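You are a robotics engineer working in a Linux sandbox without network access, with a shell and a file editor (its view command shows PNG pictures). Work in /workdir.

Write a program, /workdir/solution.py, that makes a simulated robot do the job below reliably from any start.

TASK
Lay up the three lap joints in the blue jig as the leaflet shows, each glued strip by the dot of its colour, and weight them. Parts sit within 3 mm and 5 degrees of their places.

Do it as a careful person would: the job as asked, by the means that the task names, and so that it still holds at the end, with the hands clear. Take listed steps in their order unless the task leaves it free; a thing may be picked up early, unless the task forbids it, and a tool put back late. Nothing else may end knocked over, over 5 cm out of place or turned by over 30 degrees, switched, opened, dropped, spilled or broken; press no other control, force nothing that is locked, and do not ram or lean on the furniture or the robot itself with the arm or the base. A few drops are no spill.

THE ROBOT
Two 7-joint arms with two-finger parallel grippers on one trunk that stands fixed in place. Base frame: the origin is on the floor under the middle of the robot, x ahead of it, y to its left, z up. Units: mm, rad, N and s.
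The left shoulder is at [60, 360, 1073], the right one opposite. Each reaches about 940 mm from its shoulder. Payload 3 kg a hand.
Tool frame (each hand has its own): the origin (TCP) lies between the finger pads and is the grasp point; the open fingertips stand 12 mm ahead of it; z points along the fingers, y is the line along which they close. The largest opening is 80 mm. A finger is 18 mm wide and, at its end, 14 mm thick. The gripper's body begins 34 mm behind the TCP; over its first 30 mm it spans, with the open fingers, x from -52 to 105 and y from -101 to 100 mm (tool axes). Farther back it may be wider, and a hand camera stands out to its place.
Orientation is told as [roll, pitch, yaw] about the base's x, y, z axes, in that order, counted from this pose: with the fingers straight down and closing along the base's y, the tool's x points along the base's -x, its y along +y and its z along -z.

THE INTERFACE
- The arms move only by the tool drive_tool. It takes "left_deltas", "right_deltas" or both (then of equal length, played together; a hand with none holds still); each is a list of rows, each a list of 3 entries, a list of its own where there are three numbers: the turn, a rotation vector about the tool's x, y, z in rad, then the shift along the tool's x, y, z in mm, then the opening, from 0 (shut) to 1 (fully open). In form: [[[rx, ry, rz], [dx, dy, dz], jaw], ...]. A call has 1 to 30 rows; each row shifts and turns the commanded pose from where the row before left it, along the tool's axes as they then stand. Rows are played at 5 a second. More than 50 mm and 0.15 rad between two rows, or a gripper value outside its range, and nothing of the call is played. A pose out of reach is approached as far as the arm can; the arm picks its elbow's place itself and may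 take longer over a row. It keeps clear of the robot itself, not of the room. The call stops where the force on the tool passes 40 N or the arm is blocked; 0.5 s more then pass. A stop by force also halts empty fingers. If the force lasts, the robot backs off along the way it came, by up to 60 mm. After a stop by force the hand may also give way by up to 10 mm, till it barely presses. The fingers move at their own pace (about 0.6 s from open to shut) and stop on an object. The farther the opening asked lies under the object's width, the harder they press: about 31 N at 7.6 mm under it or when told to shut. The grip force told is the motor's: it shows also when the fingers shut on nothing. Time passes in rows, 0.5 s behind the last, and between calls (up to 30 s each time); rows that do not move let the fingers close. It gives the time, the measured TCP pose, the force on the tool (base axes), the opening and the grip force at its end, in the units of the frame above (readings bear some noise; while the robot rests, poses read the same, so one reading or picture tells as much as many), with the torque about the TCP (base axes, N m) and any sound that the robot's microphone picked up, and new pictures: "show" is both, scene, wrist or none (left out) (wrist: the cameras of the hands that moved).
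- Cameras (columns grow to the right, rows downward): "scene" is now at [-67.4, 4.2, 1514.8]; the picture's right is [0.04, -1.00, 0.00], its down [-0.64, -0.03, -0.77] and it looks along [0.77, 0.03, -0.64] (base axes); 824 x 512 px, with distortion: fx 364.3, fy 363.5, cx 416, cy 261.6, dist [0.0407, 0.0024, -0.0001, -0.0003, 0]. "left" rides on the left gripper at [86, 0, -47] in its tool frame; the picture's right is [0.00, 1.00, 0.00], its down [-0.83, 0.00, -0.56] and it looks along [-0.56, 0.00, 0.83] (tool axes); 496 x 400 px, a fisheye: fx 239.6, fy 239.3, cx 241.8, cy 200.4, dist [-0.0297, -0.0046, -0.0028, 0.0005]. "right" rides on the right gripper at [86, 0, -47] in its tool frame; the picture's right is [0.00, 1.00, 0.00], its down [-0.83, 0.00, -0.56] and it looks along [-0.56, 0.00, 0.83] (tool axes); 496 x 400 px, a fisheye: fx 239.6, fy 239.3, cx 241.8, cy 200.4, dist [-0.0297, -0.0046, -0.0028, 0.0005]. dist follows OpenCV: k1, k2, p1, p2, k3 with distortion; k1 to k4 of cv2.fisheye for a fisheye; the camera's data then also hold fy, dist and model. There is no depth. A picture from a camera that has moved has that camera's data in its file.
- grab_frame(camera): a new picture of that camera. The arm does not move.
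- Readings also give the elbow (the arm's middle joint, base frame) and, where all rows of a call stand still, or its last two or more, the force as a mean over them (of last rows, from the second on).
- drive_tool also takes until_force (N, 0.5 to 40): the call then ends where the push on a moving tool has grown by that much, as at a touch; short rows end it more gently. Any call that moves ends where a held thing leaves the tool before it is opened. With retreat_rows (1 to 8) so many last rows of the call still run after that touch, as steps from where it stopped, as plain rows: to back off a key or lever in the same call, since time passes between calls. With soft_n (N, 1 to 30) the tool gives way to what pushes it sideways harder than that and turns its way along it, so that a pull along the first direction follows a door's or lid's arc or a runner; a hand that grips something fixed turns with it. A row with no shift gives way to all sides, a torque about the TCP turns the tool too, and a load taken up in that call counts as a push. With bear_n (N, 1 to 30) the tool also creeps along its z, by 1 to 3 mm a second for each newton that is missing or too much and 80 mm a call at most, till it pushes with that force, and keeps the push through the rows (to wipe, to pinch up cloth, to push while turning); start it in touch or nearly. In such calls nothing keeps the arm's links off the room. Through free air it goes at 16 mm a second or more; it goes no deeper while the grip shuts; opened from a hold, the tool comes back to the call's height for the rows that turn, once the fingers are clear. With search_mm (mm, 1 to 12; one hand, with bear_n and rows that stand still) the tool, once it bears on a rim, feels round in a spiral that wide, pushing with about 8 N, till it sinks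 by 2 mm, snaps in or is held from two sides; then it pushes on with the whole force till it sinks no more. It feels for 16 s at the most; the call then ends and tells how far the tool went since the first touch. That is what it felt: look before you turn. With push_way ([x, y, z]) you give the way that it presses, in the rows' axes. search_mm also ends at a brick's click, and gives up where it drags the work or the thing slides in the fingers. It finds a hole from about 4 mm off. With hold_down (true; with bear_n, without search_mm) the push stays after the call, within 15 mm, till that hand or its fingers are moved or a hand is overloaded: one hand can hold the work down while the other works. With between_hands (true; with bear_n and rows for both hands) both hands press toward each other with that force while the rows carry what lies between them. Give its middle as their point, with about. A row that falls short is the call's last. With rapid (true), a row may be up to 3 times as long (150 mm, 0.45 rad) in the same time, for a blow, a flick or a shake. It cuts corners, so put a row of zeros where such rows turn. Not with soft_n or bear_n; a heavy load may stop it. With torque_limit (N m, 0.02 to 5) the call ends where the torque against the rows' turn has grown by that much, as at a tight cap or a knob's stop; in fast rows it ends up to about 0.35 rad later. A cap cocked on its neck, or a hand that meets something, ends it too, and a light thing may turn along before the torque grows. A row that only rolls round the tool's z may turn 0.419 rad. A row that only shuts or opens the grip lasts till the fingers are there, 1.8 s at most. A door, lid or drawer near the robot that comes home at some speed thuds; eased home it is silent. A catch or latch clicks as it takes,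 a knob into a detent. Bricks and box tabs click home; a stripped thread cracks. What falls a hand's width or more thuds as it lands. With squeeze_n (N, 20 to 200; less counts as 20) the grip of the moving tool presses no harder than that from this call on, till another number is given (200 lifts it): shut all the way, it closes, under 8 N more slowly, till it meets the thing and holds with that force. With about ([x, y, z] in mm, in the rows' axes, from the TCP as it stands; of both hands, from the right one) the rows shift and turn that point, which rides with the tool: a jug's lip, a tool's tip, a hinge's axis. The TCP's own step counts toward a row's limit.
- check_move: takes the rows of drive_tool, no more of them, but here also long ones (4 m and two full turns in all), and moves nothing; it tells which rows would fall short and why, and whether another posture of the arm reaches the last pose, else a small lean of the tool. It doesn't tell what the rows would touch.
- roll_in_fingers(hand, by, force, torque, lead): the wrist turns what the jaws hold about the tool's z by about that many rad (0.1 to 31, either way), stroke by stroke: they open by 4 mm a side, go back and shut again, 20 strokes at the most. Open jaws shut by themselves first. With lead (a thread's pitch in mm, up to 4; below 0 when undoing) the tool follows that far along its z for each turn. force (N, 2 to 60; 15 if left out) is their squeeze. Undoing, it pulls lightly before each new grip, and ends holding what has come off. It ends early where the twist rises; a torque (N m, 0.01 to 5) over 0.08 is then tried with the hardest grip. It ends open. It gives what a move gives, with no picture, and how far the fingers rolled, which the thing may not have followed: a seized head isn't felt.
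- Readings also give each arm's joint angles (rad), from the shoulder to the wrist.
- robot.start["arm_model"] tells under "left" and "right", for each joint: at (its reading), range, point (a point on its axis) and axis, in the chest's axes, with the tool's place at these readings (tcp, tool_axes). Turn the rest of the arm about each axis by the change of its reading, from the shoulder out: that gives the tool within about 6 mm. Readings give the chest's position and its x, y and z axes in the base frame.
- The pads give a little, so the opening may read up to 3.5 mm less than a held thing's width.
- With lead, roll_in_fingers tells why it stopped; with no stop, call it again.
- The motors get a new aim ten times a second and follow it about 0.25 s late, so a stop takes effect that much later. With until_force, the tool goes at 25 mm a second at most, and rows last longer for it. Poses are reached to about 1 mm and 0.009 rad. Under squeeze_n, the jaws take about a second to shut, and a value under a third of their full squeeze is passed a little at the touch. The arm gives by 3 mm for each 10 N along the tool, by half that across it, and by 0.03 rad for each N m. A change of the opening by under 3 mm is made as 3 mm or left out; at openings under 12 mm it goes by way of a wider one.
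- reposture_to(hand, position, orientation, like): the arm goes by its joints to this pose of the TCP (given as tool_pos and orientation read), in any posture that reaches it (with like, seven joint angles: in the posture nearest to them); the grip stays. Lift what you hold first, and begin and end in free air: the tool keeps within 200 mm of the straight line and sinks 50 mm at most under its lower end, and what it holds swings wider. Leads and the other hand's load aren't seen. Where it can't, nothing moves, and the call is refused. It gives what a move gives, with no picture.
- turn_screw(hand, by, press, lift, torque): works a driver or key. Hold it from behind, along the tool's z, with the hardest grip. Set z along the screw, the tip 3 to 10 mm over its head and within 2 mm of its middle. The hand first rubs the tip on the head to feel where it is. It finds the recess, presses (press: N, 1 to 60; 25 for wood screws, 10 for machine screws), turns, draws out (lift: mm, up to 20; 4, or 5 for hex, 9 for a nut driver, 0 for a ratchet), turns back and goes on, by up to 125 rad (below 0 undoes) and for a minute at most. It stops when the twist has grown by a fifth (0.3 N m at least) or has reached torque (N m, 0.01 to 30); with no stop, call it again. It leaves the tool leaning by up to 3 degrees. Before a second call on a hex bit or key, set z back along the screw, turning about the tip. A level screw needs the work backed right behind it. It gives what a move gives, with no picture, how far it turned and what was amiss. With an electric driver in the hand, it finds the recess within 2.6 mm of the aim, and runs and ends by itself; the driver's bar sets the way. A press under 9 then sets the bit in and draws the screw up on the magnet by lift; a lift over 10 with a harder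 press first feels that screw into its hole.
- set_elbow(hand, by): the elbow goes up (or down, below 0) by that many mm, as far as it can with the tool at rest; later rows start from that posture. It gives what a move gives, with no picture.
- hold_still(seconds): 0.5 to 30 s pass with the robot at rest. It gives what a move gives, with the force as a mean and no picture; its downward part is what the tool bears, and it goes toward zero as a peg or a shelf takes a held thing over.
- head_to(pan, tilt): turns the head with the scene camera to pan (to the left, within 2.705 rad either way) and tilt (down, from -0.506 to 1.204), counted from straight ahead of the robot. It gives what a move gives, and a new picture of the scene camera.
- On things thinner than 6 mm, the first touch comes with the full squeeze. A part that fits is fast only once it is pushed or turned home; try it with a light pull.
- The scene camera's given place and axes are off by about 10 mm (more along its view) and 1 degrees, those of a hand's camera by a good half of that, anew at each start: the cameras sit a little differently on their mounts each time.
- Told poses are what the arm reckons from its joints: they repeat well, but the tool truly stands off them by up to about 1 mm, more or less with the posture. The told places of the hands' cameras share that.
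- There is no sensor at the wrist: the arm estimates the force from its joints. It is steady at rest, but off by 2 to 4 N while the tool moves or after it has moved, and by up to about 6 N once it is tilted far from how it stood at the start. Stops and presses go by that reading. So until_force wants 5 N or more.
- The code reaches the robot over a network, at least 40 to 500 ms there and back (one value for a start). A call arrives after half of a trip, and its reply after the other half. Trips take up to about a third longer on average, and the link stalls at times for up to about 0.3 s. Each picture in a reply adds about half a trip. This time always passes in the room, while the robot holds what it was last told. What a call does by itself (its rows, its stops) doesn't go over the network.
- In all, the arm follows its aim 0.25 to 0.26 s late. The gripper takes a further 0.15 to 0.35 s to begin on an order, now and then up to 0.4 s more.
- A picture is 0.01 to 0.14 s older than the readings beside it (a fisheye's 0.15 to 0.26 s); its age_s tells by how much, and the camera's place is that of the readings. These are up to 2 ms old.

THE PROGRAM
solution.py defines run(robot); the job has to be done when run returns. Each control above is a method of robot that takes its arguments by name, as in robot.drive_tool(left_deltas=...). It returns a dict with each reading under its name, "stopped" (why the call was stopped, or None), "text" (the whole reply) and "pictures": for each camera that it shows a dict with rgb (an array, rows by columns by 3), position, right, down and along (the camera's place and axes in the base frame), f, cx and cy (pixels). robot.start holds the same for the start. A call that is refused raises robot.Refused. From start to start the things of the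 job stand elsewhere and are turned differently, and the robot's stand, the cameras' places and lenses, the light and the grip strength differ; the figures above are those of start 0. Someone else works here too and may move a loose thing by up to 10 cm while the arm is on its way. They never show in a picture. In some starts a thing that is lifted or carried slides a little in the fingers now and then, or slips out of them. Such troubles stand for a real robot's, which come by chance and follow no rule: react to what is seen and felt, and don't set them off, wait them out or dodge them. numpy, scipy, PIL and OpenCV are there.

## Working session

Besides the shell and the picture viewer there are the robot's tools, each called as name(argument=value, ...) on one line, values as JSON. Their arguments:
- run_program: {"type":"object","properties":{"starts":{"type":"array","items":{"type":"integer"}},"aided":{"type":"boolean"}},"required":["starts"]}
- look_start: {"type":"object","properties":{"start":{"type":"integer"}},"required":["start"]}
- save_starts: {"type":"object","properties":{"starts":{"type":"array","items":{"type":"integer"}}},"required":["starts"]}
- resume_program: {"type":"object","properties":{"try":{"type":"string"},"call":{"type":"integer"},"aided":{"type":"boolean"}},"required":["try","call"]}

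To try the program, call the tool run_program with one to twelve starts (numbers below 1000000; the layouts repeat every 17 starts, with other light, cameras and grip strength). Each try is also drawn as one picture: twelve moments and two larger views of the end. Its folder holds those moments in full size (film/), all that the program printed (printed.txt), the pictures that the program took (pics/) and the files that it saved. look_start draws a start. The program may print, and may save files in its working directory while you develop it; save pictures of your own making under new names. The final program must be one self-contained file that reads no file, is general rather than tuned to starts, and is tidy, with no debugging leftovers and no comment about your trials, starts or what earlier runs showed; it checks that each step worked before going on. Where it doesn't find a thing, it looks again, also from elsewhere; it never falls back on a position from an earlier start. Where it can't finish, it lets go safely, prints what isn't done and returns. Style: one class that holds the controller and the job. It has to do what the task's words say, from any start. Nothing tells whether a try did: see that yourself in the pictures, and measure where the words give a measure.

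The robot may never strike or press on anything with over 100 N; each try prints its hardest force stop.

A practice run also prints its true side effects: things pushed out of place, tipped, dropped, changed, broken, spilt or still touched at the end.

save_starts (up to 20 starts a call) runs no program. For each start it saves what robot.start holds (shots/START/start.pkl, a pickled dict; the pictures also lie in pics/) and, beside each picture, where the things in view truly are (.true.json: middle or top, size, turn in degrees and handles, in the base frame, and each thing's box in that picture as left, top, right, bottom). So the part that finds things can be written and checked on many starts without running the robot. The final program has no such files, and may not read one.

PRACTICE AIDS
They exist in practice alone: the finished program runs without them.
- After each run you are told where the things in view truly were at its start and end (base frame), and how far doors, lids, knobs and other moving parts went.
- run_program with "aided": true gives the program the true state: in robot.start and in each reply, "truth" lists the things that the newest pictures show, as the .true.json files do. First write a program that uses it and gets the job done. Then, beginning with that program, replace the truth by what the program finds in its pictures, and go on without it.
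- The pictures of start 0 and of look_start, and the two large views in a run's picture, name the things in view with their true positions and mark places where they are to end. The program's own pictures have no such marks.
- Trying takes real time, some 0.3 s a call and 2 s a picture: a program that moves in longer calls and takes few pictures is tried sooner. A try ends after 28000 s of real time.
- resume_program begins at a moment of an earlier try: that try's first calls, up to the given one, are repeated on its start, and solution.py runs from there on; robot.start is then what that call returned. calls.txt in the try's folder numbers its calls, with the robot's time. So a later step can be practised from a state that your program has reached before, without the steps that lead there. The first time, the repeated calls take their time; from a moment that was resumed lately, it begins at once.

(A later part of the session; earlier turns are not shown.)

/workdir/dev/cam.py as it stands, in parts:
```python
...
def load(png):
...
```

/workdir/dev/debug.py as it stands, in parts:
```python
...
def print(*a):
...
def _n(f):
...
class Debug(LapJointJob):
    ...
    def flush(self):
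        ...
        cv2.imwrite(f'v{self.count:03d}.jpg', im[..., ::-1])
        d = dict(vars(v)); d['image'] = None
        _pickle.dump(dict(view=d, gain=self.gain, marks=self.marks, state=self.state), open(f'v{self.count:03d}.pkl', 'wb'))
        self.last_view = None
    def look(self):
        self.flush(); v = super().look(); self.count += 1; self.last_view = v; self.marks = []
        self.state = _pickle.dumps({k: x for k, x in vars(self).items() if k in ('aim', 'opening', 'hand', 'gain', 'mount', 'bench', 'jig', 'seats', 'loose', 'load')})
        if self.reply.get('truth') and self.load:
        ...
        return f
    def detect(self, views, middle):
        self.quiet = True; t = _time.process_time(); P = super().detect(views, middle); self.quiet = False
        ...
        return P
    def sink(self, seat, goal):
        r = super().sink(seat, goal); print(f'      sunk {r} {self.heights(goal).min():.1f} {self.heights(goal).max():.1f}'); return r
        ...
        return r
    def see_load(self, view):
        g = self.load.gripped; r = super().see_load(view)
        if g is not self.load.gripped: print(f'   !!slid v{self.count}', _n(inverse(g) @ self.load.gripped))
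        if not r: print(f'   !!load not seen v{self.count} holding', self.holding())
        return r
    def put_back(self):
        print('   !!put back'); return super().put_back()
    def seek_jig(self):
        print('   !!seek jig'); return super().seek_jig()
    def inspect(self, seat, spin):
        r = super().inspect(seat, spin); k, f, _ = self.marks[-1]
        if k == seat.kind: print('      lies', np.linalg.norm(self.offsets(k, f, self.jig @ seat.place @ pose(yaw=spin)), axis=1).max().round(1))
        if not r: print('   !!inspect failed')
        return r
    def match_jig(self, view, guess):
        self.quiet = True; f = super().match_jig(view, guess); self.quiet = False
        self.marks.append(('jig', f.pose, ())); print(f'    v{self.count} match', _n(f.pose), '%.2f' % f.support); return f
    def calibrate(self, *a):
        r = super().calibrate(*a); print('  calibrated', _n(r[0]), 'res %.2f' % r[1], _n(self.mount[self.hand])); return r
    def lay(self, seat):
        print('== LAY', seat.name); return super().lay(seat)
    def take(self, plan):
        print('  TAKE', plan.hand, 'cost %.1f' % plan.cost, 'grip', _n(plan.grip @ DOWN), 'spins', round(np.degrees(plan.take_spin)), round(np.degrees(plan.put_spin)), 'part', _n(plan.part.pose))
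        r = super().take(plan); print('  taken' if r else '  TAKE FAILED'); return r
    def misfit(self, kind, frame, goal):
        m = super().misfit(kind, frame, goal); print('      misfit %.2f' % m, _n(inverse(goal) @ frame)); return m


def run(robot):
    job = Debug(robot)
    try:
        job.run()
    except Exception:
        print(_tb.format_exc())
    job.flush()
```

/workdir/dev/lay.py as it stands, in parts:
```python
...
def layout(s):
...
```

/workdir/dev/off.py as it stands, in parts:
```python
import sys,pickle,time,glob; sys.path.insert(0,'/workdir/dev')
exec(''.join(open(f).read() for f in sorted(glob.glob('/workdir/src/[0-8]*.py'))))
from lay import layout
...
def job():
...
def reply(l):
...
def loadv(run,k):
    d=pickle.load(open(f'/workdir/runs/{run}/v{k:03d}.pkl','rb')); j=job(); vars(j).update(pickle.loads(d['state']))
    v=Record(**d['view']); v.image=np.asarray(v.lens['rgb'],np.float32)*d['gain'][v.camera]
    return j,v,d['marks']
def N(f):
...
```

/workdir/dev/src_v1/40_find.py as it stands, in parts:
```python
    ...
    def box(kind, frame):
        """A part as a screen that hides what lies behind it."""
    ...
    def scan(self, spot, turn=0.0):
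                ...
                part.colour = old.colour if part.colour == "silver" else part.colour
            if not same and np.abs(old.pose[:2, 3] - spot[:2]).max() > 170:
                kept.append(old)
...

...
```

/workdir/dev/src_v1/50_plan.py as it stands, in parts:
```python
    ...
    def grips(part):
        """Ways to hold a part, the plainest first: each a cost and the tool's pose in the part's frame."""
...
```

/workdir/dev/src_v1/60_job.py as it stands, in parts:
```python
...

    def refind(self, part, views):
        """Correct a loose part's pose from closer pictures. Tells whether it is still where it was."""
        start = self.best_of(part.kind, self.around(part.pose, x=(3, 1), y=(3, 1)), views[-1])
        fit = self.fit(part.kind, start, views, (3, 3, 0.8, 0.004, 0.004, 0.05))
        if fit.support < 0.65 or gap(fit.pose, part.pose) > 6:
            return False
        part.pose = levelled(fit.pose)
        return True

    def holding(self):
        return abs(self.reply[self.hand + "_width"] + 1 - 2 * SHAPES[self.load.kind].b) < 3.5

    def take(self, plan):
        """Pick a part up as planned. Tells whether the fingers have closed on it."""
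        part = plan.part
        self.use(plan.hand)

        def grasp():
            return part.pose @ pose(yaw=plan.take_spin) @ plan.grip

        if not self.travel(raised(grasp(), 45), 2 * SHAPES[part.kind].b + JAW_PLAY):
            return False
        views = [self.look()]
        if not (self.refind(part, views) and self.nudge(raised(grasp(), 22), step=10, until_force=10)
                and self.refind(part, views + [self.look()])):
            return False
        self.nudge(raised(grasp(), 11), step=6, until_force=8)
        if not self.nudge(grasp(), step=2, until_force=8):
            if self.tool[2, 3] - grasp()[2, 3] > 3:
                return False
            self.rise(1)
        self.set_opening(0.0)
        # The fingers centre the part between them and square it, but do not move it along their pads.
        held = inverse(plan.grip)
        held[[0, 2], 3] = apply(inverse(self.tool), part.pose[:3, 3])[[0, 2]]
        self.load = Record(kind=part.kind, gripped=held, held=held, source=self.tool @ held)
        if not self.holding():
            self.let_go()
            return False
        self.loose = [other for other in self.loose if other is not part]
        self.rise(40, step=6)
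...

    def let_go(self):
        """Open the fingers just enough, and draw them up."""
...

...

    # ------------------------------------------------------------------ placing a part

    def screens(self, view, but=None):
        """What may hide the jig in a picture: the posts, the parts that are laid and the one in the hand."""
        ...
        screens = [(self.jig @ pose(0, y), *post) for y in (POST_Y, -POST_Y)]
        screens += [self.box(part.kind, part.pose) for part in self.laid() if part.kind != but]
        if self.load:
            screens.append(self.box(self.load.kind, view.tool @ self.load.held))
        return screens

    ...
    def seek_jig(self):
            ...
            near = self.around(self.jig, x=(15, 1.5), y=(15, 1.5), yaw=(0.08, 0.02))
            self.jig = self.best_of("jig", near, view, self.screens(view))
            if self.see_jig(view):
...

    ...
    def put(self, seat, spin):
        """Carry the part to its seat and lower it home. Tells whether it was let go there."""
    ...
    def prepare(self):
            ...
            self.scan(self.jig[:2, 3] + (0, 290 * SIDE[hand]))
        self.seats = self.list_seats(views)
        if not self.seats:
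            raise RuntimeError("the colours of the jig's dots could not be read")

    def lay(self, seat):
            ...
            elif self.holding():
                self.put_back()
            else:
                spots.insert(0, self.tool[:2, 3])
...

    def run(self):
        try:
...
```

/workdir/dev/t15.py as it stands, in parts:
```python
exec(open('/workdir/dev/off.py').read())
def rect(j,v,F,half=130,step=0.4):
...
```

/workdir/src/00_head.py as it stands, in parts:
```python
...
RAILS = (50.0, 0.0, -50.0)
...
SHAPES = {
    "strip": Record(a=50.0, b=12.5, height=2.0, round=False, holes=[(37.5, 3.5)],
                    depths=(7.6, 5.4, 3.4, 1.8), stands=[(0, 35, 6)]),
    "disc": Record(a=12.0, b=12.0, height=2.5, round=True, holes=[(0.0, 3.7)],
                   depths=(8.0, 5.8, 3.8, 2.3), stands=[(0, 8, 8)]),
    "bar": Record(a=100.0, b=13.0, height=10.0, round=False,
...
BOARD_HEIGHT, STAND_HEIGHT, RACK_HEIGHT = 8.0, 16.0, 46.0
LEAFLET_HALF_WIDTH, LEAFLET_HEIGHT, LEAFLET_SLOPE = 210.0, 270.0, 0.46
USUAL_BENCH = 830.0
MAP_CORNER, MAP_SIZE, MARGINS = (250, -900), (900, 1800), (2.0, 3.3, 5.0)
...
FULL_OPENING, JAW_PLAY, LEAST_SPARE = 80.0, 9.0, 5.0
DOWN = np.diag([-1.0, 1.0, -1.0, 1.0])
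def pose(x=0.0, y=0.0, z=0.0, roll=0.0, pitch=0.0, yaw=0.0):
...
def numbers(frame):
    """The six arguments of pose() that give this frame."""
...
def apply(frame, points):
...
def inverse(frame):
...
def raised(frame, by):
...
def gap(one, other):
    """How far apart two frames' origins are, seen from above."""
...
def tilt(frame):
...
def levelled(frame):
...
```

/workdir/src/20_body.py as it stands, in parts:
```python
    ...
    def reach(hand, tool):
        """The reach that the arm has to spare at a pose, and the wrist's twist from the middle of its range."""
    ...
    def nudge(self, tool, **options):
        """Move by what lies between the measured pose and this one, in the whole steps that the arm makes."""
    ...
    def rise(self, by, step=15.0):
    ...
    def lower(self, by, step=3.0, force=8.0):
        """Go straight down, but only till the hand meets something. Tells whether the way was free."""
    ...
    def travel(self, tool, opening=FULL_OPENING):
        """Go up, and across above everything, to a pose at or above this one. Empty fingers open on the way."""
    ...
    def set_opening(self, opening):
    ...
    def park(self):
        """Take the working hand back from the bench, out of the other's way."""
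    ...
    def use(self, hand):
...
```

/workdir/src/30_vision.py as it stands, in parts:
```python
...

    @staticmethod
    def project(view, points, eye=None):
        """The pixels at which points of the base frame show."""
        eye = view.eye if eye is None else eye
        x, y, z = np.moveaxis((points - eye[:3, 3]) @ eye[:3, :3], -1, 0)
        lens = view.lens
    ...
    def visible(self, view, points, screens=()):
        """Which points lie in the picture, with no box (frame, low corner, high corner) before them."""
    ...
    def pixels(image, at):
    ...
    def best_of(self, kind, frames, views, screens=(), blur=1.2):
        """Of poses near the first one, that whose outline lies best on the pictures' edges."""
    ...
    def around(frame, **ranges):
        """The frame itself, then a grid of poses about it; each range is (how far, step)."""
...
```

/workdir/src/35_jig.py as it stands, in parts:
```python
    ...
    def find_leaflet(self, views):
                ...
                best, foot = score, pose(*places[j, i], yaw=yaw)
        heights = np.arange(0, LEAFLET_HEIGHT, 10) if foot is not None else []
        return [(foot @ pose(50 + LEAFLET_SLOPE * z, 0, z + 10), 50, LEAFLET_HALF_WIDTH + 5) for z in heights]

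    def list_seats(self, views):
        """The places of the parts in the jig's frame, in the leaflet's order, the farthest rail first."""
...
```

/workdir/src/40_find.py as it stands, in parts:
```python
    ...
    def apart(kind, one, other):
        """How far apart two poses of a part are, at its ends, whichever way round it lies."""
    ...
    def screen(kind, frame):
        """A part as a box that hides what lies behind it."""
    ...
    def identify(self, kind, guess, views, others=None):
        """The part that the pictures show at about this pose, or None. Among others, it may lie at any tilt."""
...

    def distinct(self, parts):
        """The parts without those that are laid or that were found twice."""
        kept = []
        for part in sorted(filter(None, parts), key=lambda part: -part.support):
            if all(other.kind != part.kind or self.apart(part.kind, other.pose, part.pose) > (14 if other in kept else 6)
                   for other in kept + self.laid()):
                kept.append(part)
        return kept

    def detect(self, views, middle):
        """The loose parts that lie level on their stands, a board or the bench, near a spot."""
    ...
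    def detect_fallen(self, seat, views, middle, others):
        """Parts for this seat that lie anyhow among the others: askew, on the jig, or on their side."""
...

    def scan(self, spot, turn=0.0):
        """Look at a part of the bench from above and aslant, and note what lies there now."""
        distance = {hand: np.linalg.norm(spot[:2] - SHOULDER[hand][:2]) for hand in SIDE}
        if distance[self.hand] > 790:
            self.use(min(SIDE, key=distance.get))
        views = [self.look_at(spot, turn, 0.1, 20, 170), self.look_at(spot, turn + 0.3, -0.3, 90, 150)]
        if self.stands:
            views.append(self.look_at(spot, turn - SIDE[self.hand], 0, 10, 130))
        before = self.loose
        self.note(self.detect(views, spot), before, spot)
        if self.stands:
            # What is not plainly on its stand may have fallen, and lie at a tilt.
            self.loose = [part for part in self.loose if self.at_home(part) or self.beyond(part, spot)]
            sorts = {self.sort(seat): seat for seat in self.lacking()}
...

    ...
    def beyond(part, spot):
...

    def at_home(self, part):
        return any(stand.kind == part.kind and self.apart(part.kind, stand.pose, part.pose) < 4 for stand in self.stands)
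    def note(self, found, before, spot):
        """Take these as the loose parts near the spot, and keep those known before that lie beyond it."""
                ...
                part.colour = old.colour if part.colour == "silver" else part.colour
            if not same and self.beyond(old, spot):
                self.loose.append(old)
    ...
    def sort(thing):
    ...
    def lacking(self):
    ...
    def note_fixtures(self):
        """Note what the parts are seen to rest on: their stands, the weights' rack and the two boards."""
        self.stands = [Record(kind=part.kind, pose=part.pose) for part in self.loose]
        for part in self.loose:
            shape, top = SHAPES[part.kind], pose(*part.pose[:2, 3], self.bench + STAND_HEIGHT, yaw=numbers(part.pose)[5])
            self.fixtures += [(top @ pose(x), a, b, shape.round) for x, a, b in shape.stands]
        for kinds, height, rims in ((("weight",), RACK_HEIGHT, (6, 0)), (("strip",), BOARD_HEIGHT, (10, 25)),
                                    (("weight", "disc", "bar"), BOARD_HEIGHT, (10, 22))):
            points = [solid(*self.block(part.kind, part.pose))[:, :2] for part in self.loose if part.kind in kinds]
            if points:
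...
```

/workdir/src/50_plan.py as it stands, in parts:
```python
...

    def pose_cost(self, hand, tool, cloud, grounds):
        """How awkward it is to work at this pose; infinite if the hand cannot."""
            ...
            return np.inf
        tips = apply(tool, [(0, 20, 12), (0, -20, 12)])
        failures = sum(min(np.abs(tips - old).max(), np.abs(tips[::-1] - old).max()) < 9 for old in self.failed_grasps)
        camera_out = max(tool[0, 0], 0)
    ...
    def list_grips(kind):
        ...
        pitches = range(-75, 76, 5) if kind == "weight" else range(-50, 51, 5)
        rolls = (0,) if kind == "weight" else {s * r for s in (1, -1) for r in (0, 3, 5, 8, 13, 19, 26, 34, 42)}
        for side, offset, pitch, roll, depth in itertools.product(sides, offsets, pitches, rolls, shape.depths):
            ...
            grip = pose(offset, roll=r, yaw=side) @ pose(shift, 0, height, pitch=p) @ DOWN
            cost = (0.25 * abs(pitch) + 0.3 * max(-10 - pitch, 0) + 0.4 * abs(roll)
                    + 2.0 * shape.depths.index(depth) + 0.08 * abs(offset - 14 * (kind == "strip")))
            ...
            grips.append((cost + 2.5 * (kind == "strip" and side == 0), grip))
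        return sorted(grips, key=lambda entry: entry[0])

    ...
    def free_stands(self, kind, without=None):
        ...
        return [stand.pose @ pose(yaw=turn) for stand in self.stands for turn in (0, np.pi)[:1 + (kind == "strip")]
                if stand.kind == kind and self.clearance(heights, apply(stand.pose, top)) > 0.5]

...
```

```bash
cd /workdir && cat > dev/ed.py <<'E'
def sub(path, old, new, count=1):
    s=open(path).read(); assert old in s, (path, old[:60]); open(path,'w').write(s.replace(old,new,count))
def between(path, a, b, new):
    s=open(path).read(); i=s.index(a); j=s.index(b,i) if b else len(s); open(path,'w').write(s[:i]+new+s[j:])
H,I,B,V,J,F,P,O=['/workdir/src/'+n+'.py' for n in ('00_head','10_init','20_body','30_vision','35_jig','40_find','50_plan','60_job')]
D='/workdir/dev/debug.py'
E
python - <<'E'
exec(open('dev/ed.py').read())
between(F,"    def distinct(","    def detect(",'''    def distinct(self, parts):
        """The parts without those that are laid or that were found twice."""
        kept = []
        for part in sorted(filter(None, parts), key=lambda part: -part.support):
            if all(other.kind != part.kind or self.apart(part.kind, other.pose, part.pose) > least
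                   for others, least in ((kept, 14), (self.laid(), 5)) for other in others):
                kept.append(part)
        return kept

''')
between(F,"        before = self.loose\n","    @staticmethod\n    def beyond",'''        before, found = self.loose, self.detect(views, spot)
        if self.stands:
            # What is not plainly on its stand may have fallen, and lie at a tilt.
            self.note([part for part in found if self.at_home(part)], before, spot)
            others = self.loose + self.laid()
            found = [part if self.at_home(part) else self.identify(part.kind, part.pose, views, others)
                     for part in found]
            for seat in {self.sort(seat): seat for seat in self.lacking()}.values():
                found += self.detect_fallen(seat, views, spot, others)
        self.note(self.distinct(found), before, spot)

''')
between(F,"    @staticmethod\n    def beyond","    def at_home","")
sub(F,"if not same and self.beyond(old, spot):","if not same and np.abs(old.pose[:2, 3] - spot[:2]).max() > 170:")
between(F,"        self.stands = [Record(","        for kinds, height, rims",'''        for part in self.loose:
            shape = SHAPES[part.kind]
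            top = pose(*part.pose[:2, 3], self.bench + STAND_HEIGHT, yaw=numbers(part.pose)[5])
            self.fixtures += [(top @ pose(x), a, b, shape.round) for x, a, b in shape.stands]
            self.stands.append(Record(kind=part.kind, pose=raised(top, shape.height) if shape.stands else part.pose))
''')
sub(P,"apply(stand.pose, top)) > 0.5]","apply(stand.pose, top)) > 1.6]")

between(O,"    def refind(","    def let_go(",'''    def refind(self, part, views):
        """Correct a loose part's pose from closer pictures. Tells whether it is still where it was."""
        looks, lean = self.looks(part.kind, part.pose), 0.004 if part.level else 0.04
        start = self.best_of(looks, self.around(part.pose, x=(3, 1), y=(3, 1)), views[-1:])
        fit = self.fit(looks, start, views, (3, 3, 0.8, lean, lean, 0.05))
        if fit.support < 0.62 or gap(fit.pose, part.pose) > 6:
            return False
        part.pose = levelled(fit.pose) if part.level else fit.pose
        self.settle(part)
        return True

    def holding(self):
        """Whether the fingers are shut on something as wide as the load, which may be held aslant."""
        return -10 < self.reply[self.hand + "_width"] - 2 * SHAPES[self.load.kind].b < 2.5

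    def take(self, plan):
        """Pick a part up as planned. Tells whether the fingers have closed on it."""
        part = plan.part
        self.use(plan.hand)

        def grasp():
            return part.pose @ pose(yaw=plan.take_spin) @ plan.grip

        if not self.travel(raised(grasp(), 45), 2 * SHAPES[part.kind].b + JAW_PLAY):
            return False
        views = [self.look()]
        if not (self.refind(part, views) and self.nudge(raised(grasp(), 22), step=10, until_force=10)
                and self.refind(part, views + [self.look()])):
            return False
        self.nudge(raised(grasp(), 11), step=6, until_force=8)
        # Where the fingertips have next to no room, they feel for what the part lies on and stay just off it.
        room = self.clearance(self.ground(0, part), apply(grasp(), self.hand_cloud(part.kind)))
        if not self.nudge(raised(grasp(), -3 * (room < 1)), step=2, until_force=8):
            if self.tool[2, 3] - grasp()[2, 3] > 2.5:
                return False
            self.rise(1)
        self.set_opening(0.0)
        # The fingers centre the part between them and square it, but do not move it along their pads.
        held = inverse(plan.grip)
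        held[[0, 2], 3] = apply(inverse(self.tool), part.pose[:3, 3])[[0, 2]]
        self.load = Record(kind=part.kind, gripped=held, held=held, source=self.tool @ held)
        if not self.holding():
            self.let_go()
            return False
        self.loose = [other for other in self.loose if other is not part]
        self.rise(40, step=6)
        return True

''')
between(O,"    def see_load(","    # ------------------------------------------------------------------ placing",'''    def see_load(self, view):
        """Measure how the part lies in the fingers, where it may have slid. Tells whether it is still there."""
        if not self.holding():
            return False
        looks = "bare weight" if self.load.kind == "weight" else self.load.kind
        expected = view.tool @ self.load.gripped
        spread = (0.3, 0.4, 0.4, 0.006, 0.008, 0.001) if looks == "disc" else (1, 0.6, 0.6, 0.015, 0.025, 0.015)
        fit = max((self.fit(looks, view.tool @ start, [view], spread) for start in (self.load.gripped, self.load.held)),
                  key=lambda fit: fit.support - 0.02 * np.linalg.norm(fit.pose[:3, 3] - expected[:3, 3]))
        if fit.support < 0.85:
            slides = [view.tool @ slide @ self.load.gripped
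                      for slide in self.around(np.eye(4), x=(16, 1), z=(20, 1), pitch=(0.4, 0.04))]
            slid = self.fit(looks, self.best_of(looks, slides, [view]), [view], (2, 0.6, 2, 0.06, 0.06, 0.015))
            if slid.support > max(fit.support + 0.12, 0.6):
                fit, self.load.gripped = slid, inverse(view.tool) @ slid.pose
        if fit.support > 0.4:
            self.load.held = inverse(view.tool) @ fit.pose
        return True

    def set_aside(self):
        """Set the part in the hand down on a free stand, where it comes to lie level. Gives the place."""
        kind = self.load.kind
        self.see_load(self.look())
        grip = self.upright(kind, inverse(self.load.held))
        cost, stand, spin = self.best_spot(self.hand, kind, self.free_stands(kind), grip, self.hand_cloud(kind),
                                           [self.ground(margin) for margin in MARGINS])
        tool = stand @ pose(yaw=spin) @ grip if cost < np.inf else self.load.source @ inverse(self.load.held)
        above = 40 if kind == "weight" else 12
        if self.travel(raised(tool, above + 5)):
            self.nudge(raised(tool, above), step=10, until_force=8)
        if self.holding():
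            self.lower(self.tool[2, 3] - tool[2, 3] + 20, step=2)
        self.let_go()
        return tool[:2, 3]

''')
sub(O,'screens += [self.box(part.kind, part.pose)','screens += [self.screen(part.kind, part.pose)')
sub(O,'screens.append(self.box(self.load.kind','screens.append(self.screen(self.load.kind')
sub(O,'self.best_of("jig", near, view, self.screens(view))','self.best_of("jig", near, [view], self.screens(view))')
between(O,"        self.seats = self.list_seats(views)\n","    def run(self):",'''        self.leaflet = self.find_leaflet(views)
        self.seats = self.list_seats(views)
        if not self.seats:
            raise RuntimeError("the colours of the jig's dots could not be read")
        self.search([])
        self.note_fixtures()

    def choose(self, seat):
        """The best plan for a seat: to lay a part in it, or else to get one onto a stand for a better grip."""
        parts = self.parts_for(seat)
        for goal in (self.jig @ seat.place, None):
            plans = [self.plan(part, goal) for part in parts if goal is not None or not self.at_home(part)]
            if any(plans):
                return min(filter(None, plans), key=lambda plan: plan.cost - 20 * plan.part.support)
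        raise RuntimeError(f"no part for the {seat.name} is in sight and in reach")

    def lay(self, seat):
        """Get a part into this seat, looking again and starting over where a step fails."""
        spots, self.failed_grasps = [], []
        for _ in range(12):
            self.search(spots)
            if any(self.apart(seat.kind, part.pose, self.jig @ seat.place) < 3 for part in self.parts_for(seat)):
                if self.inspect(seat, 0):
                    self.loose = self.distinct(self.loose)
                    return
            plan = self.choose(seat)
            spots = [plan.part.pose[:2, 3]]
            if not self.take(plan):
                self.failed_grasps.append(self.fingertips(plan.part.pose @ pose(yaw=plan.take_spin) @ plan.grip))
                self.scan(spots[0])
            elif not plan.aside and self.put(seat, plan.put_spin):
                if self.inspect(seat, plan.put_spin):
                    return
                spots = [self.jig[:2, 3]]
            elif self.holding():
                spots.insert(0, self.set_aside())
            else:
                # The loss is felt some way after it happened.
                spots.insert(0, 0.7 * self.tool[:2, 3] + 0.3 * spots[0])
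                self.load = None
        raise RuntimeError(f"the {seat.name} could not be laid")

''')
sub(O,"            self.put_back()\n        self.park()","            self.set_aside()\n        self.park()")
sub(P,"        tips = apply(tool, [(0, 20, 12), (0, -20, 12)])\n","        tips = self.fingertips(tool)\n")
sub(P,"    def pose_cost(",'''    @staticmethod
    def fingertips(tool):
        return apply(tool, [(0, 20, 12), (0, -20, 12)])

    def pose_cost(''')
sub(D,"'seats', 'loose', 'load')})","'seats', 'loose', 'load', 'stands', 'fixtures', 'leaflet', 'failed_grasps')}); self.truth = self.reply.get('truth')")
sub(D,"d = dict(vars(v)); d['image'] = None","d = dict(vars(v)); d['image'] = None; d['slopes'] = {}")
sub(D,"state=self.state)","state=self.state, truth=self.truth)")
between(D,"    def detect(self, views, middle):","    def sink(",'''    def scan(self, spot, turn=0.0):
        self.quiet = True; t = _time.process_time(); super().scan(spot, turn); self.quiet = False
        print('  detect', spot, 'v%d' % self.count, '%.1fs' % (_time.process_time() - t), 'lacking', [s.name for s in self.lacking()])
        for p in self.loose:
            if not self.at_home(p): print('     ', p.kind, p.colour, p.glued, _n(p.pose), 'sup %.2f' % p.support, p.level)
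            self.marks.append((self.looks(p.kind, p.pose), p.pose, ()))
    def find_leaflet(self, views):
        r = super().find_leaflet(views); print('  leaflet', _n(r[0][0] @ pose(-50)) if r else None); return r
    def plan(self, part, goal=None):
        t = _time.process_time(); r = super().plan(part, goal); t = _time.process_time() - t
        if t > 3 or not r: print('   %splan' % ('' if r else '!!no '), 'aside' if goal is None else 'direct', '%.1fs' % t)
        return r
''')
sub(D,'''    def put_back(self):
        print('   !!put back'); return super().put_back()''','''    def set_aside(self):
        print('   !!set aside'); return super().set_aside()''')
sub('dev/off.py',"v=Record(**d['view']);","v=Record(**d['view']); v.slopes={}; j.truth=d.get('truth');")
E
cat > dev/t5.py <<'E'
exec(open('/workdir/dev/off.py').read())
import os,re
RUN={}
for r in sorted(glob.glob('/workdir/runs/01[0-3]_start*')):
    if os.path.exists(r+'/v012.pkl'): RUN[int(r.split('start')[1])%17]=os.path.basename(r)
G={}
for s in (map(int,sys.argv[1:]) if sys.argv[1:] else range(17)):
    j=job(); T=layout(s); j.hand='left'; j.grips=G
    t=[t for t in T if t['name']=='bonding jig'][0]; j.jig=pose(*t['centre'][:2],854,yaw=np.radians(t['yaw']))
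    if s in RUN:
        k=loadv(RUN[s],12)[0]; VV=[loadv(RUN[s],i)[1] for i in (1,2,3,4,7,8,9,10)]
        for v in VV: v.eye=v.told@k.mount[v.camera]
        j.leaflet=k.find_leaflet(VV)
    for t in T:
        n=t['name']; kind=n.split()[-1]
        if kind not in SHAPES: continue
        top={'strip':848,'disc':848.5,'bar':856,'weight':906}[kind]
        j.loose.append(Record(kind=kind,name=n,pose=pose(*t['centre'][:2],top,yaw=np.radians(t['yaw'])+np.pi*('glued' in n))))
    j.note_fixtures()
    M=dict(zip(RAILS,('laminate','copper','aluminium')))
    order=sorted(RAILS,key=lambda y:-apply(j.jig,(0,y,0))[0])
    S=[('strip',f'glued {M[y]} strip',pose(-43.75,y,2,yaw=np.pi)) for y in order]+[('disc','spacer disc',pose(81.75,y,2.5)) for y in order]+[('strip',f'plain {M[y]} strip',pose(43.75,y,4.5)) for y in order]+[('bar','guide bar',pose(0,0,36,yaw=np.pi/2))]+[('weight','plunger weight',pose(0,y,70.5)) for y in order]
    print('== layout',s,N(j.leaflet[0][0]@pose(-50)) if j.leaflet else None); t0=time.time()
    for kind,name,place in S:
        P=[j.plan(p,j.jig@place) for p in j.loose if p.name==name]; P=[p for p in P if p]
        if not P:
            print('   NONE',name,place[1,3]); p=[p for p in j.loose if p.name==name][0]
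        else:
            pl=min(P,key=lambda p:p.cost); p=pl.part; j.hand=pl.hand
            a=p.pose@pose(yaw=pl.take_spin)@pl.grip; b=j.jig@place@pose(yaw=pl.put_spin)@pl.grip; g=numbers(pl.grip@DOWN)
            if pl.cost>10 or sys.argv[1:]: print(f"   {name:22s} {place[1,3]:4.0f} {pl.hand:5s} cost {pl.cost:4.1f} off {g[0]:4.1f} z {g[2]:4.1f} roll {np.degrees(g[3]):3.0f} pitch {np.degrees(g[4]):3.0f} spare {j.reach(pl.hand,a)[0]:4.0f} {j.reach(pl.hand,b)[0]:4.0f} twist {j.reach(pl.hand,a)[1]:5.2f} {j.reach(pl.hand,b)[1]:5.2f}")
        j.loose=[q for q in j.loose if q is not p]; j.seats.append(Record(kind=kind,filled=True,place=place))
    print('   time',round(time.time()-t0,1))
E
timeout 550 python dev/t5.py
```

```text
== layout 0 [859.14 125.28 840.63 | 0.0 -0.0 0.0]
   glued aluminium strip   -50 left  cost 13.5 off 14.0 z  8.4 roll   8 pitch  -0 spare  104  183 twist -0.66 -0.37
   time 5.9
== layout 1 [887.17 -60.97 840.38 | 0.0 -0.0 -4.0]
   plain laminate strip     50 left  cost 11.8 off -6.0 z  5.8 roll   0 pitch -10 spare  212   19 twist -0.53 -0.32
   time 5.5
== layout 2 [883.91 -219.40 839.74 | 0.0 -0.0 5.0]
   glued laminate strip     50 right cost 29.2 off  6.0 z 10.2 roll  -6 pitch -25 spare    5  165 twist  0.17 -0.91
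   glued copper strip        0 right cost 12.2 off  2.0 z  6.3 roll   0 pitch -15 spare   21  138 twist  0.05 -0.95
   glued aluminium strip   -50 left  cost 13.2 off  6.0 z  6.8 roll   0 pitch  20 spare   28   24 twist -0.38 -1.52
   time 20.7
== layout 3 [884.60 -178.34 839.49 | 0.0 -0.0 4.0]
   glued laminate strip     50 left  cost 12.8 off 46.0 z  5.8 roll   0 pitch -10 spare  143    8 twist -0.75 -0.29
   plain aluminium strip   -50 left  cost 12.3 off -6.0 z  5.8 roll   0 pitch -10 spare   82   18 twist -0.69 -0.09
   time 9.0
== layout 4 [934.01 -150.42 840.19 | 0.0 -0.0 -3.0]
   glued laminate strip     50 left  cost 21.0 off 46.0 z  7.3 roll   0 pitch  30 spare  147    9 twist  2.32  2.64
   plain aluminium strip   -50 left  cost 14.7 off -6.0 z  5.8 roll   0 pitch -10 spare   82    9 twist -0.65 -0.18
   time 16.6
== layout 5 [916.23 155.39 839.76 | 0.0 -0.0 -2.0]
   spacer disc              50 right cost 13.0 off -1.9 z 11.1 roll   0 pitch -10 spare  124   24 twist  0.04 -0.56
   plain laminate strip     50 left  cost 16.7 off 14.0 z  7.3 roll   0 pitch  30 spare  183   10 twist  2.38  2.63
   plunger weight           50 right cost 10.4 off  1.3 z -11.3 roll   0 pitch  25 spare   33   31 twist -2.30  2.64
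   time 16.4
== layout 6 [872.40 -111.09 839.89 | 0.0 -0.0 3.0]
   time 3.9
== layout 7 [877.60 52.48 840.60 | 0.0 -0.0 0.0]
   plain laminate strip     50 right cost 10.8 off 18.0 z  6.8 roll   0 pitch -20 spare   24   71 twist -0.05  0.50
   time 5.8
== layout 8 [857.17 -47.48 838.70 | 0.0 -0.0 -6.0]
   time 4.2
== layout 9 [887.91 -20.88 839.13 | 0.0 -0.0 -3.0]
   plain copper strip        0 left  cost 14.6 off -6.0 z  5.8 roll   0 pitch -10 spare  130    9 twist -0.43 -0.18
   time 8.3
== layout 10 [931.80 -13.84 839.43 | 0.0 -0.0 3.0]
   spacer disc              50 right cost 12.9 off -1.9 z 11.1 roll   0 pitch -10 spare  104   25 twist  0.05 -0.78
   plain laminate strip     50 left  cost 16.5 off 14.0 z  7.3 roll   0 pitch  30 spare  155   10 twist  2.22  2.63
   plunger weight           50 right cost 10.4 off  1.3 z -11.3 roll   0 pitch  25 spare   27   31 twist -2.26  2.64
   time 16.0
== layout 11 [862.39 96.51 840.58 | 0.0 -0.0 -7.0]
   time 5.6
== layout 12 [943.63 -20.81 840.04 | 0.0 -0.0 2.0]
   plain laminate strip     50 right cost 22.2 off 22.0 z  7.2 roll   0 pitch  45 spare   11   39 twist -2.67 -2.44
   plain copper strip        0 left  cost 11.9 off -6.0 z  5.8 roll   0 pitch -10 spare   79   19 twist -0.62 -0.32
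   time 19.1
== layout 13 [912.17 98.73 839.98 | 0.0 -0.0 8.0]
   NONE glued aluminium strip -50.0
   plain laminate strip     50 right cost 21.9 off 22.0 z  7.2 roll   0 pitch  45 spare   13   39 twist -2.69 -2.44
   plain copper strip        0 left  cost 11.9 off -6.0 z  5.8 roll   0 pitch -10 spare   92   19 twist -0.63 -0.32
   time 21.9
== layout 14 [863.60 -84.82 840.11 | 0.0 -0.0 3.0]
   time 4.3
== layout 15 [870.58 -21.60 840.25 | 0.0 -0.0 7.0]
   time 4.1
== layout 16 [914.02 140.16 840.72 | 0.0 -0.0 0.0]
   spacer disc              50 right cost 10.4 off -1.4 z  5.4 roll   0 pitch -10 spare  120   23 twist -0.00  0.38
   plain laminate strip     50 right cost 15.9 off 18.0 z  7.9 roll  -3 pitch -15 spare    9   28 twist  0.18  0.49
   plain copper strip        0 left  cost 11.9 off -6.0 z  5.8 roll   0 pitch -10 spare  125   19 twist -0.60 -0.32
   time 16.8
```

```bash
cd /workdir && python dev/brief.py 01[0-3] -v | awk '/^##/{r=$2} / c(9|[1-9][0-9])\./{print r, $0}' | cut -d'|' -f1; cat > dev/t14.py <<'E'
exec(open('/workdir/dev/off.py').read())
for run in ('013_start47','013_start34','013_start48'):
  j=loadv(run,12)[0]; V=[loadv(run,k)[1] for k in range(1,13)]
  for v in V: v.eye=v.told@j.mount[v.camera]
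  F=j.find_leaflet(V[:4]+V[6:10])[0][0]@pose(-50,0,-10); print(N(F))
  def rect(v,lean,off):
    s,t=np.meshgrid(np.arange(-200,200,2.),np.arange(200,10,-2.))
    P=apply(F,np.stack([off+t*np.sin(lean),s,t*np.cos(lean)],-1))
    return j.pixels(v.image,j.project(v,P)).mean(-1),j.visible(v,P)
  res=[]
  for off in range(-8,7,2):
    for lean in range(20,36):
      R=[rect(v,np.radians(lean),off) for v in V]; c=[];w=[]
      for a,b in itertools.combinations(R,2):
        m=a[1]&b[1]
        if m.sum()>2500: c.append(np.corrcoef(a[0][m],b[0][m])[0,1]); w.append(m.sum())
      res.append((round(np.average(c,weights=w),3),off,lean))
  print(sorted(res)[::-1][:4])
E
python dev/t14.py
```

```text
011_start2    glued green strip: r c27.7 o2 r-5 p-25 y0 
011_start2    glued orange strip: r c9.7 o2 r0 p-15 y0 
011_start2    glued silver strip: l c14.2 o6 r0 p20 y180 
011_start3    glued green strip: l c13.0 o14 r0 p35 y0 
011_start3    plain silver strip: l c11.2 o-2 r0 p-15 y0 
011_start4    glued green strip: l c21.0 o30 r0 p35 y0 
011_start4    plain silver strip: l c12.9 o-6 r0 p-10 y0 
011_start5    disc green: r c14.3 o-1 r-3 p-10 y0 
011_start5    plain green strip: l c17.6 o14 r0 p30 y180 
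011_start5    weight green: r c10.4 o0 r0 p25 y0 
[912.17 98.73 829.98 | 0.0 -0.0 8.0]
[(np.float64(0.966), -8, 29), (np.float64(0.965), -8, 28), (np.float64(0.961), -6, 28), (np.float64(0.961), -6, 27)]
[859.14 125.28 830.63 | 0.0 -0.0 0.0]
[(np.float64(0.942), -6, 30), (np.float64(0.941), -4, 29), (np.float64(0.939), -8, 31), (np.float64(0.938), -4, 28)]
[863.60 -84.82 830.11 | 0.0 -0.0 3.0]
[(np.float64(0.954), -8, 29), (np.float64(0.949), -6, 28), (np.float64(0.946), -8, 30), (np.float64(0.944), -8, 28)]Traceback (most recent call last):
  File "/workdir/dev/brief.py", line 5, in <module>
    L=open(f'{run}/log.txt').read().split('\n')
      ~~~~^^^^^^^^^^^^^^^^^^
FileNotFoundError: [Errno 2] No such file or directory: '/workdir/runs/010_start7/log.txt'
```

```bash
cd /workdir && python dev/brief.py 012 013 -v | awk '/^##/{r=$2} / c(9|[1-9][0-9])\./{print r, $0}' | cut -c1-130; python - <<'E'
exec(open('dev/ed.py').read())
sub(H,"210.0, 270.0, 0.46","210.0, 255.0, 0.56")
sub(J,"np.arange(0, LEAFLET_HEIGHT, 10)","np.arange(0, LEAFLET_HEIGHT, 5)")
sub(J,"pose(50 + LEAFLET_SLOPE * z, 0, z + 10)","pose(50 + LEAFLET_SLOPE * z, 0, z)")
sub(P,"(0, 3, 5, 8, 13, 19, 26, 34, 42)","(0, 3, 5, 7, 12, 18, 25, 33, 42)")
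between(P,"            cost = (0.25 * abs(pitch)","        return sorted(grips",'''            cost = (0.25 * abs(pitch) + 0.3 * max(-10 - pitch, 0) + 0.8 * max(pitch - 35, 0) + 0.4 * abs(roll)
                    + 2.0 * shape.depths.index(depth) + 0.1 * abs(offset) * (kind == "bar"))
            if kind == "strip":
                # A strip is best held near its hole, and with the camera over that end.
                cost += 0.08 * abs(offset - 14) + 0.5 * max(abs(offset) - 30, 0) + 2.5 * (side == 0)
            grips.append((cost, grip))
''')
E
sed -i 's/pose(-50)/pose(-50)/' dev/debug.py; timeout 550 python dev/t5.py 0 3 4 12 13 16 2 | awk '/==|time|NONE/ || /cost (1[0-9]|2[0-9]|3[0-9])/'
```

```text
012_start20    glued green strip: l c15.4 o18 r0 p-20 y180 | 0.7 sunk -0.4 -0.4 lies 1.3
012_start20    plain silver strip: l c12.1 o-6 r0 p-10 y0 | 0.3 sunk -0.2 0.4 lies 0.4
012_start21    glued green strip: l c21.5 o30 r0 p35 y0 | 0.4 sunk -0.4 0.1 lies 0.8
012_start21    plain silver strip: l c14.5 o-6 r0 p-10 y0 | 0.3 sunk -0.3 0.4 lies 1.1
012_start22    disc green: r c14.8 o3 r0 p25 y0 | 0.5 sunk -0.7 -0.7 lies 0.3
012_start22    plain green strip: l c16.9 o14 r0 p30 y180 | 0.7 sunk -1.2 -0.9 lies 1.6
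012_start22    weight green: r c10.4 o0 r0 p25 y0 | 0.2 sunk 0.5 0.5 lies 1.6
013_start35    plain green strip: l c11.7 o-6 r0 p-10 y0 | !!slid v58 [-0.61 -0.46 1.22 | 0.0 -0.4 -0.0] 0.4 stop sunk 0.5 1.0 lie
013_start43    plain orange strip: r c14.3 o18 r-3 p-10 y180 | 0.5 sunk -0.7 -0.1 lies 1.6
013_start47    plain green strip: l c23.8 o14 r-3 p35 y180 | 0.4 sunk -0.6 -0.1 lies 0.7
013_start47    plain orange strip: l c10.8 o-6 r0 p-10 y0 | 0.2 sunk -0.1 0.4 lies 0.9
013_start50    plain green strip: r c15.5 o18 r-3 p-15 y180 | 0.5 stop sunk 0.3 1.8 lies 0.8
013_start50    plain orange strip: l c11.6 o-6 r0 p-10 y0 | 0.7 sunk -0.1 0.2 lies 1.4
== layout 0 [859.14 125.28 830.63 | 0.0 -0.0 0.0]
   time 6.0
== layout 3 [884.60 -178.34 829.49 | 0.0 -0.0 4.0]
   glued laminate strip     50 left  cost 14.0 off 30.0 z  6.3 roll   0 pitch -15 spare  143    9 twist -0.75 -0.30
   plain aluminium strip   -50 left  cost 12.3 off -6.0 z  5.8 roll   0 pitch -10 spare   82   18 twist -0.69 -0.09
   time 8.5
== layout 4 [934.01 -150.42 830.19 | 0.0 -0.0 -3.0]
   glued laminate strip     50 left  cost 21.4 off 30.0 z  7.4 roll   0 pitch  35 spare  146    7 twist  2.31  2.61
   plain aluminium strip   -50 left  cost 14.7 off -6.0 z  5.8 roll   0 pitch -10 spare   82    9 twist -0.65 -0.18
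   time 14.2
== layout 12 [943.63 -20.81 830.04 | 0.0 -0.0 2.0]
   plain laminate strip     50 left  cost 23.7 off  6.0 z 12.0 roll  -6 pitch  30 spare  158    8 twist  2.38  2.65
   plain copper strip        0 left  cost 10.9 off -6.0 z  5.8 roll   0 pitch -10 spare   79   19 twist -0.62 -0.32
   time 16.2
== layout 13 [912.17 98.73 829.98 | 0.0 -0.0 8.0]
   glued aluminium strip   -50 left  cost 12.0 off  2.0 z  8.6 roll   7 pitch  -0 spare   53  108 twist -0.58 -0.32
   plain laminate strip     50 left  cost 23.7 off  6.0 z 12.0 roll  -6 pitch  30 spare  171    8 twist  2.36  2.65
   plain copper strip        0 left  cost 10.9 off -6.0 z  5.8 roll   0 pitch -10 spare   92   19 twist -0.63 -0.32
   time 15.9
== layout 16 [914.02 140.16 830.72 | 0.0 -0.0 0.0]
   spacer disc              50 right cost 10.4 off -1.4 z  5.4 roll   0 pitch -10 spare  120   23 twist -0.00  0.38
   plain laminate strip     50 right cost 15.9 off 18.0 z  7.9 roll  -3 pitch -15 spare    9   28 twist  0.18  0.49
   plain copper strip        0 left  cost 11.9 off -6.0 z  5.8 roll   0 pitch -10 spare  125   19 twist -0.60 -0.32
   time 14.3
== layout 2 [883.91 -219.40 829.74 | 0.0 -0.0 5.0]
   glued laminate strip     50 right cost 29.2 off  6.0 z 10.2 roll  -6 pitch -25 spare    5  165 twist  0.17 -0.91
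   glued copper strip        0 right cost 12.2 off  2.0 z  6.3 roll   0 pitch -15 spare   21  138 twist  0.05 -0.95
   glued aluminium strip   -50 left  cost 13.2 off  6.0 z  6.8 roll   0 pitch  20 spare   28   24 twist -0.38 -1.52
   time 19.6
```

```bash
cd /workdir && ls && ls src dev runs && wc -l src/*.py && cat dev/build.sh dev/ed.py
```

```text
dev
pics
runs
shots
solution.py
src
start0
dev:
a.png
all.png
b.png
base.py
brief.py
build.sh
cal.pkl
cam.py
debug.py
ed.py
fit1.py
he7.pkl
lay.py
m2.py
m3.py
mont.py
off.py
src_v1
t1.py
t10.py
t10b.py
t11.py
t12.py
t13.py
t14.py
t15.py
t2.py
t3.py
t4.py
t5.py
t6.py
t7.py
t8.py
t9.py
x1.py

runs:
002_start1
003_start9
004_start7
005_start7
006_start7
007_start10
007_start12
007_start13
007_start15
007_start18
007_start2
007_start3
007_start4
007_start5
007_start6
008_start7
009_start7
010_start7
011_start10
011_start12
011_start2
011_start3
011_start4
011_start5
012_start20
012_start21
012_start22
012_start27
013_start34
013_start35
013_start40
013_start42
013_start43
013_start45
013_start47
013_start48
013_start49
013_start50

src:
00_head.py
10_init.py
20_body.py
30_vision.py
35_jig.py
40_find.py
50_plan.py
60_job.py
90_run.py
  140 src/00_head.py
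   22 src/10_init.py
  116 src/20_body.py
  278 src/30_vision.py
  125 src/35_jig.py
  174 src/40_find.py
  149 src/50_plan.py
  286 src/60_job.py
    4 src/90_run.py
 1294 total
#!/bin/bash
cd /workdir
if [ "$1" = final ]; then cat src/*.py > solution.py; else cat src/[0-8]*.py dev/debug.py $2 > solution.py; fi
python -m pyflakes solution.py 2>/dev/null; python -c "import ast;ast.parse(open('solution.py').read())"; wc -l solution.py
def sub(path, old, new, count=1):
    s=open(path).read(); assert old in s, (path, old[:60]); open(path,'w').write(s.replace(old,new,count))
def between(path, a, b, new):
    s=open(path).read(); i=s.index(a); j=s.index(b,i) if b else len(s); open(path,'w').write(s[:i]+new+s[j:])
H,I,B,V,J,F,P,O=['/workdir/src/'+n+'.py' for n in ('00_head','10_init','20_body','30_vision','35_jig','40_find','50_plan','60_job')]
D='/workdir/dev/debug.py'
```

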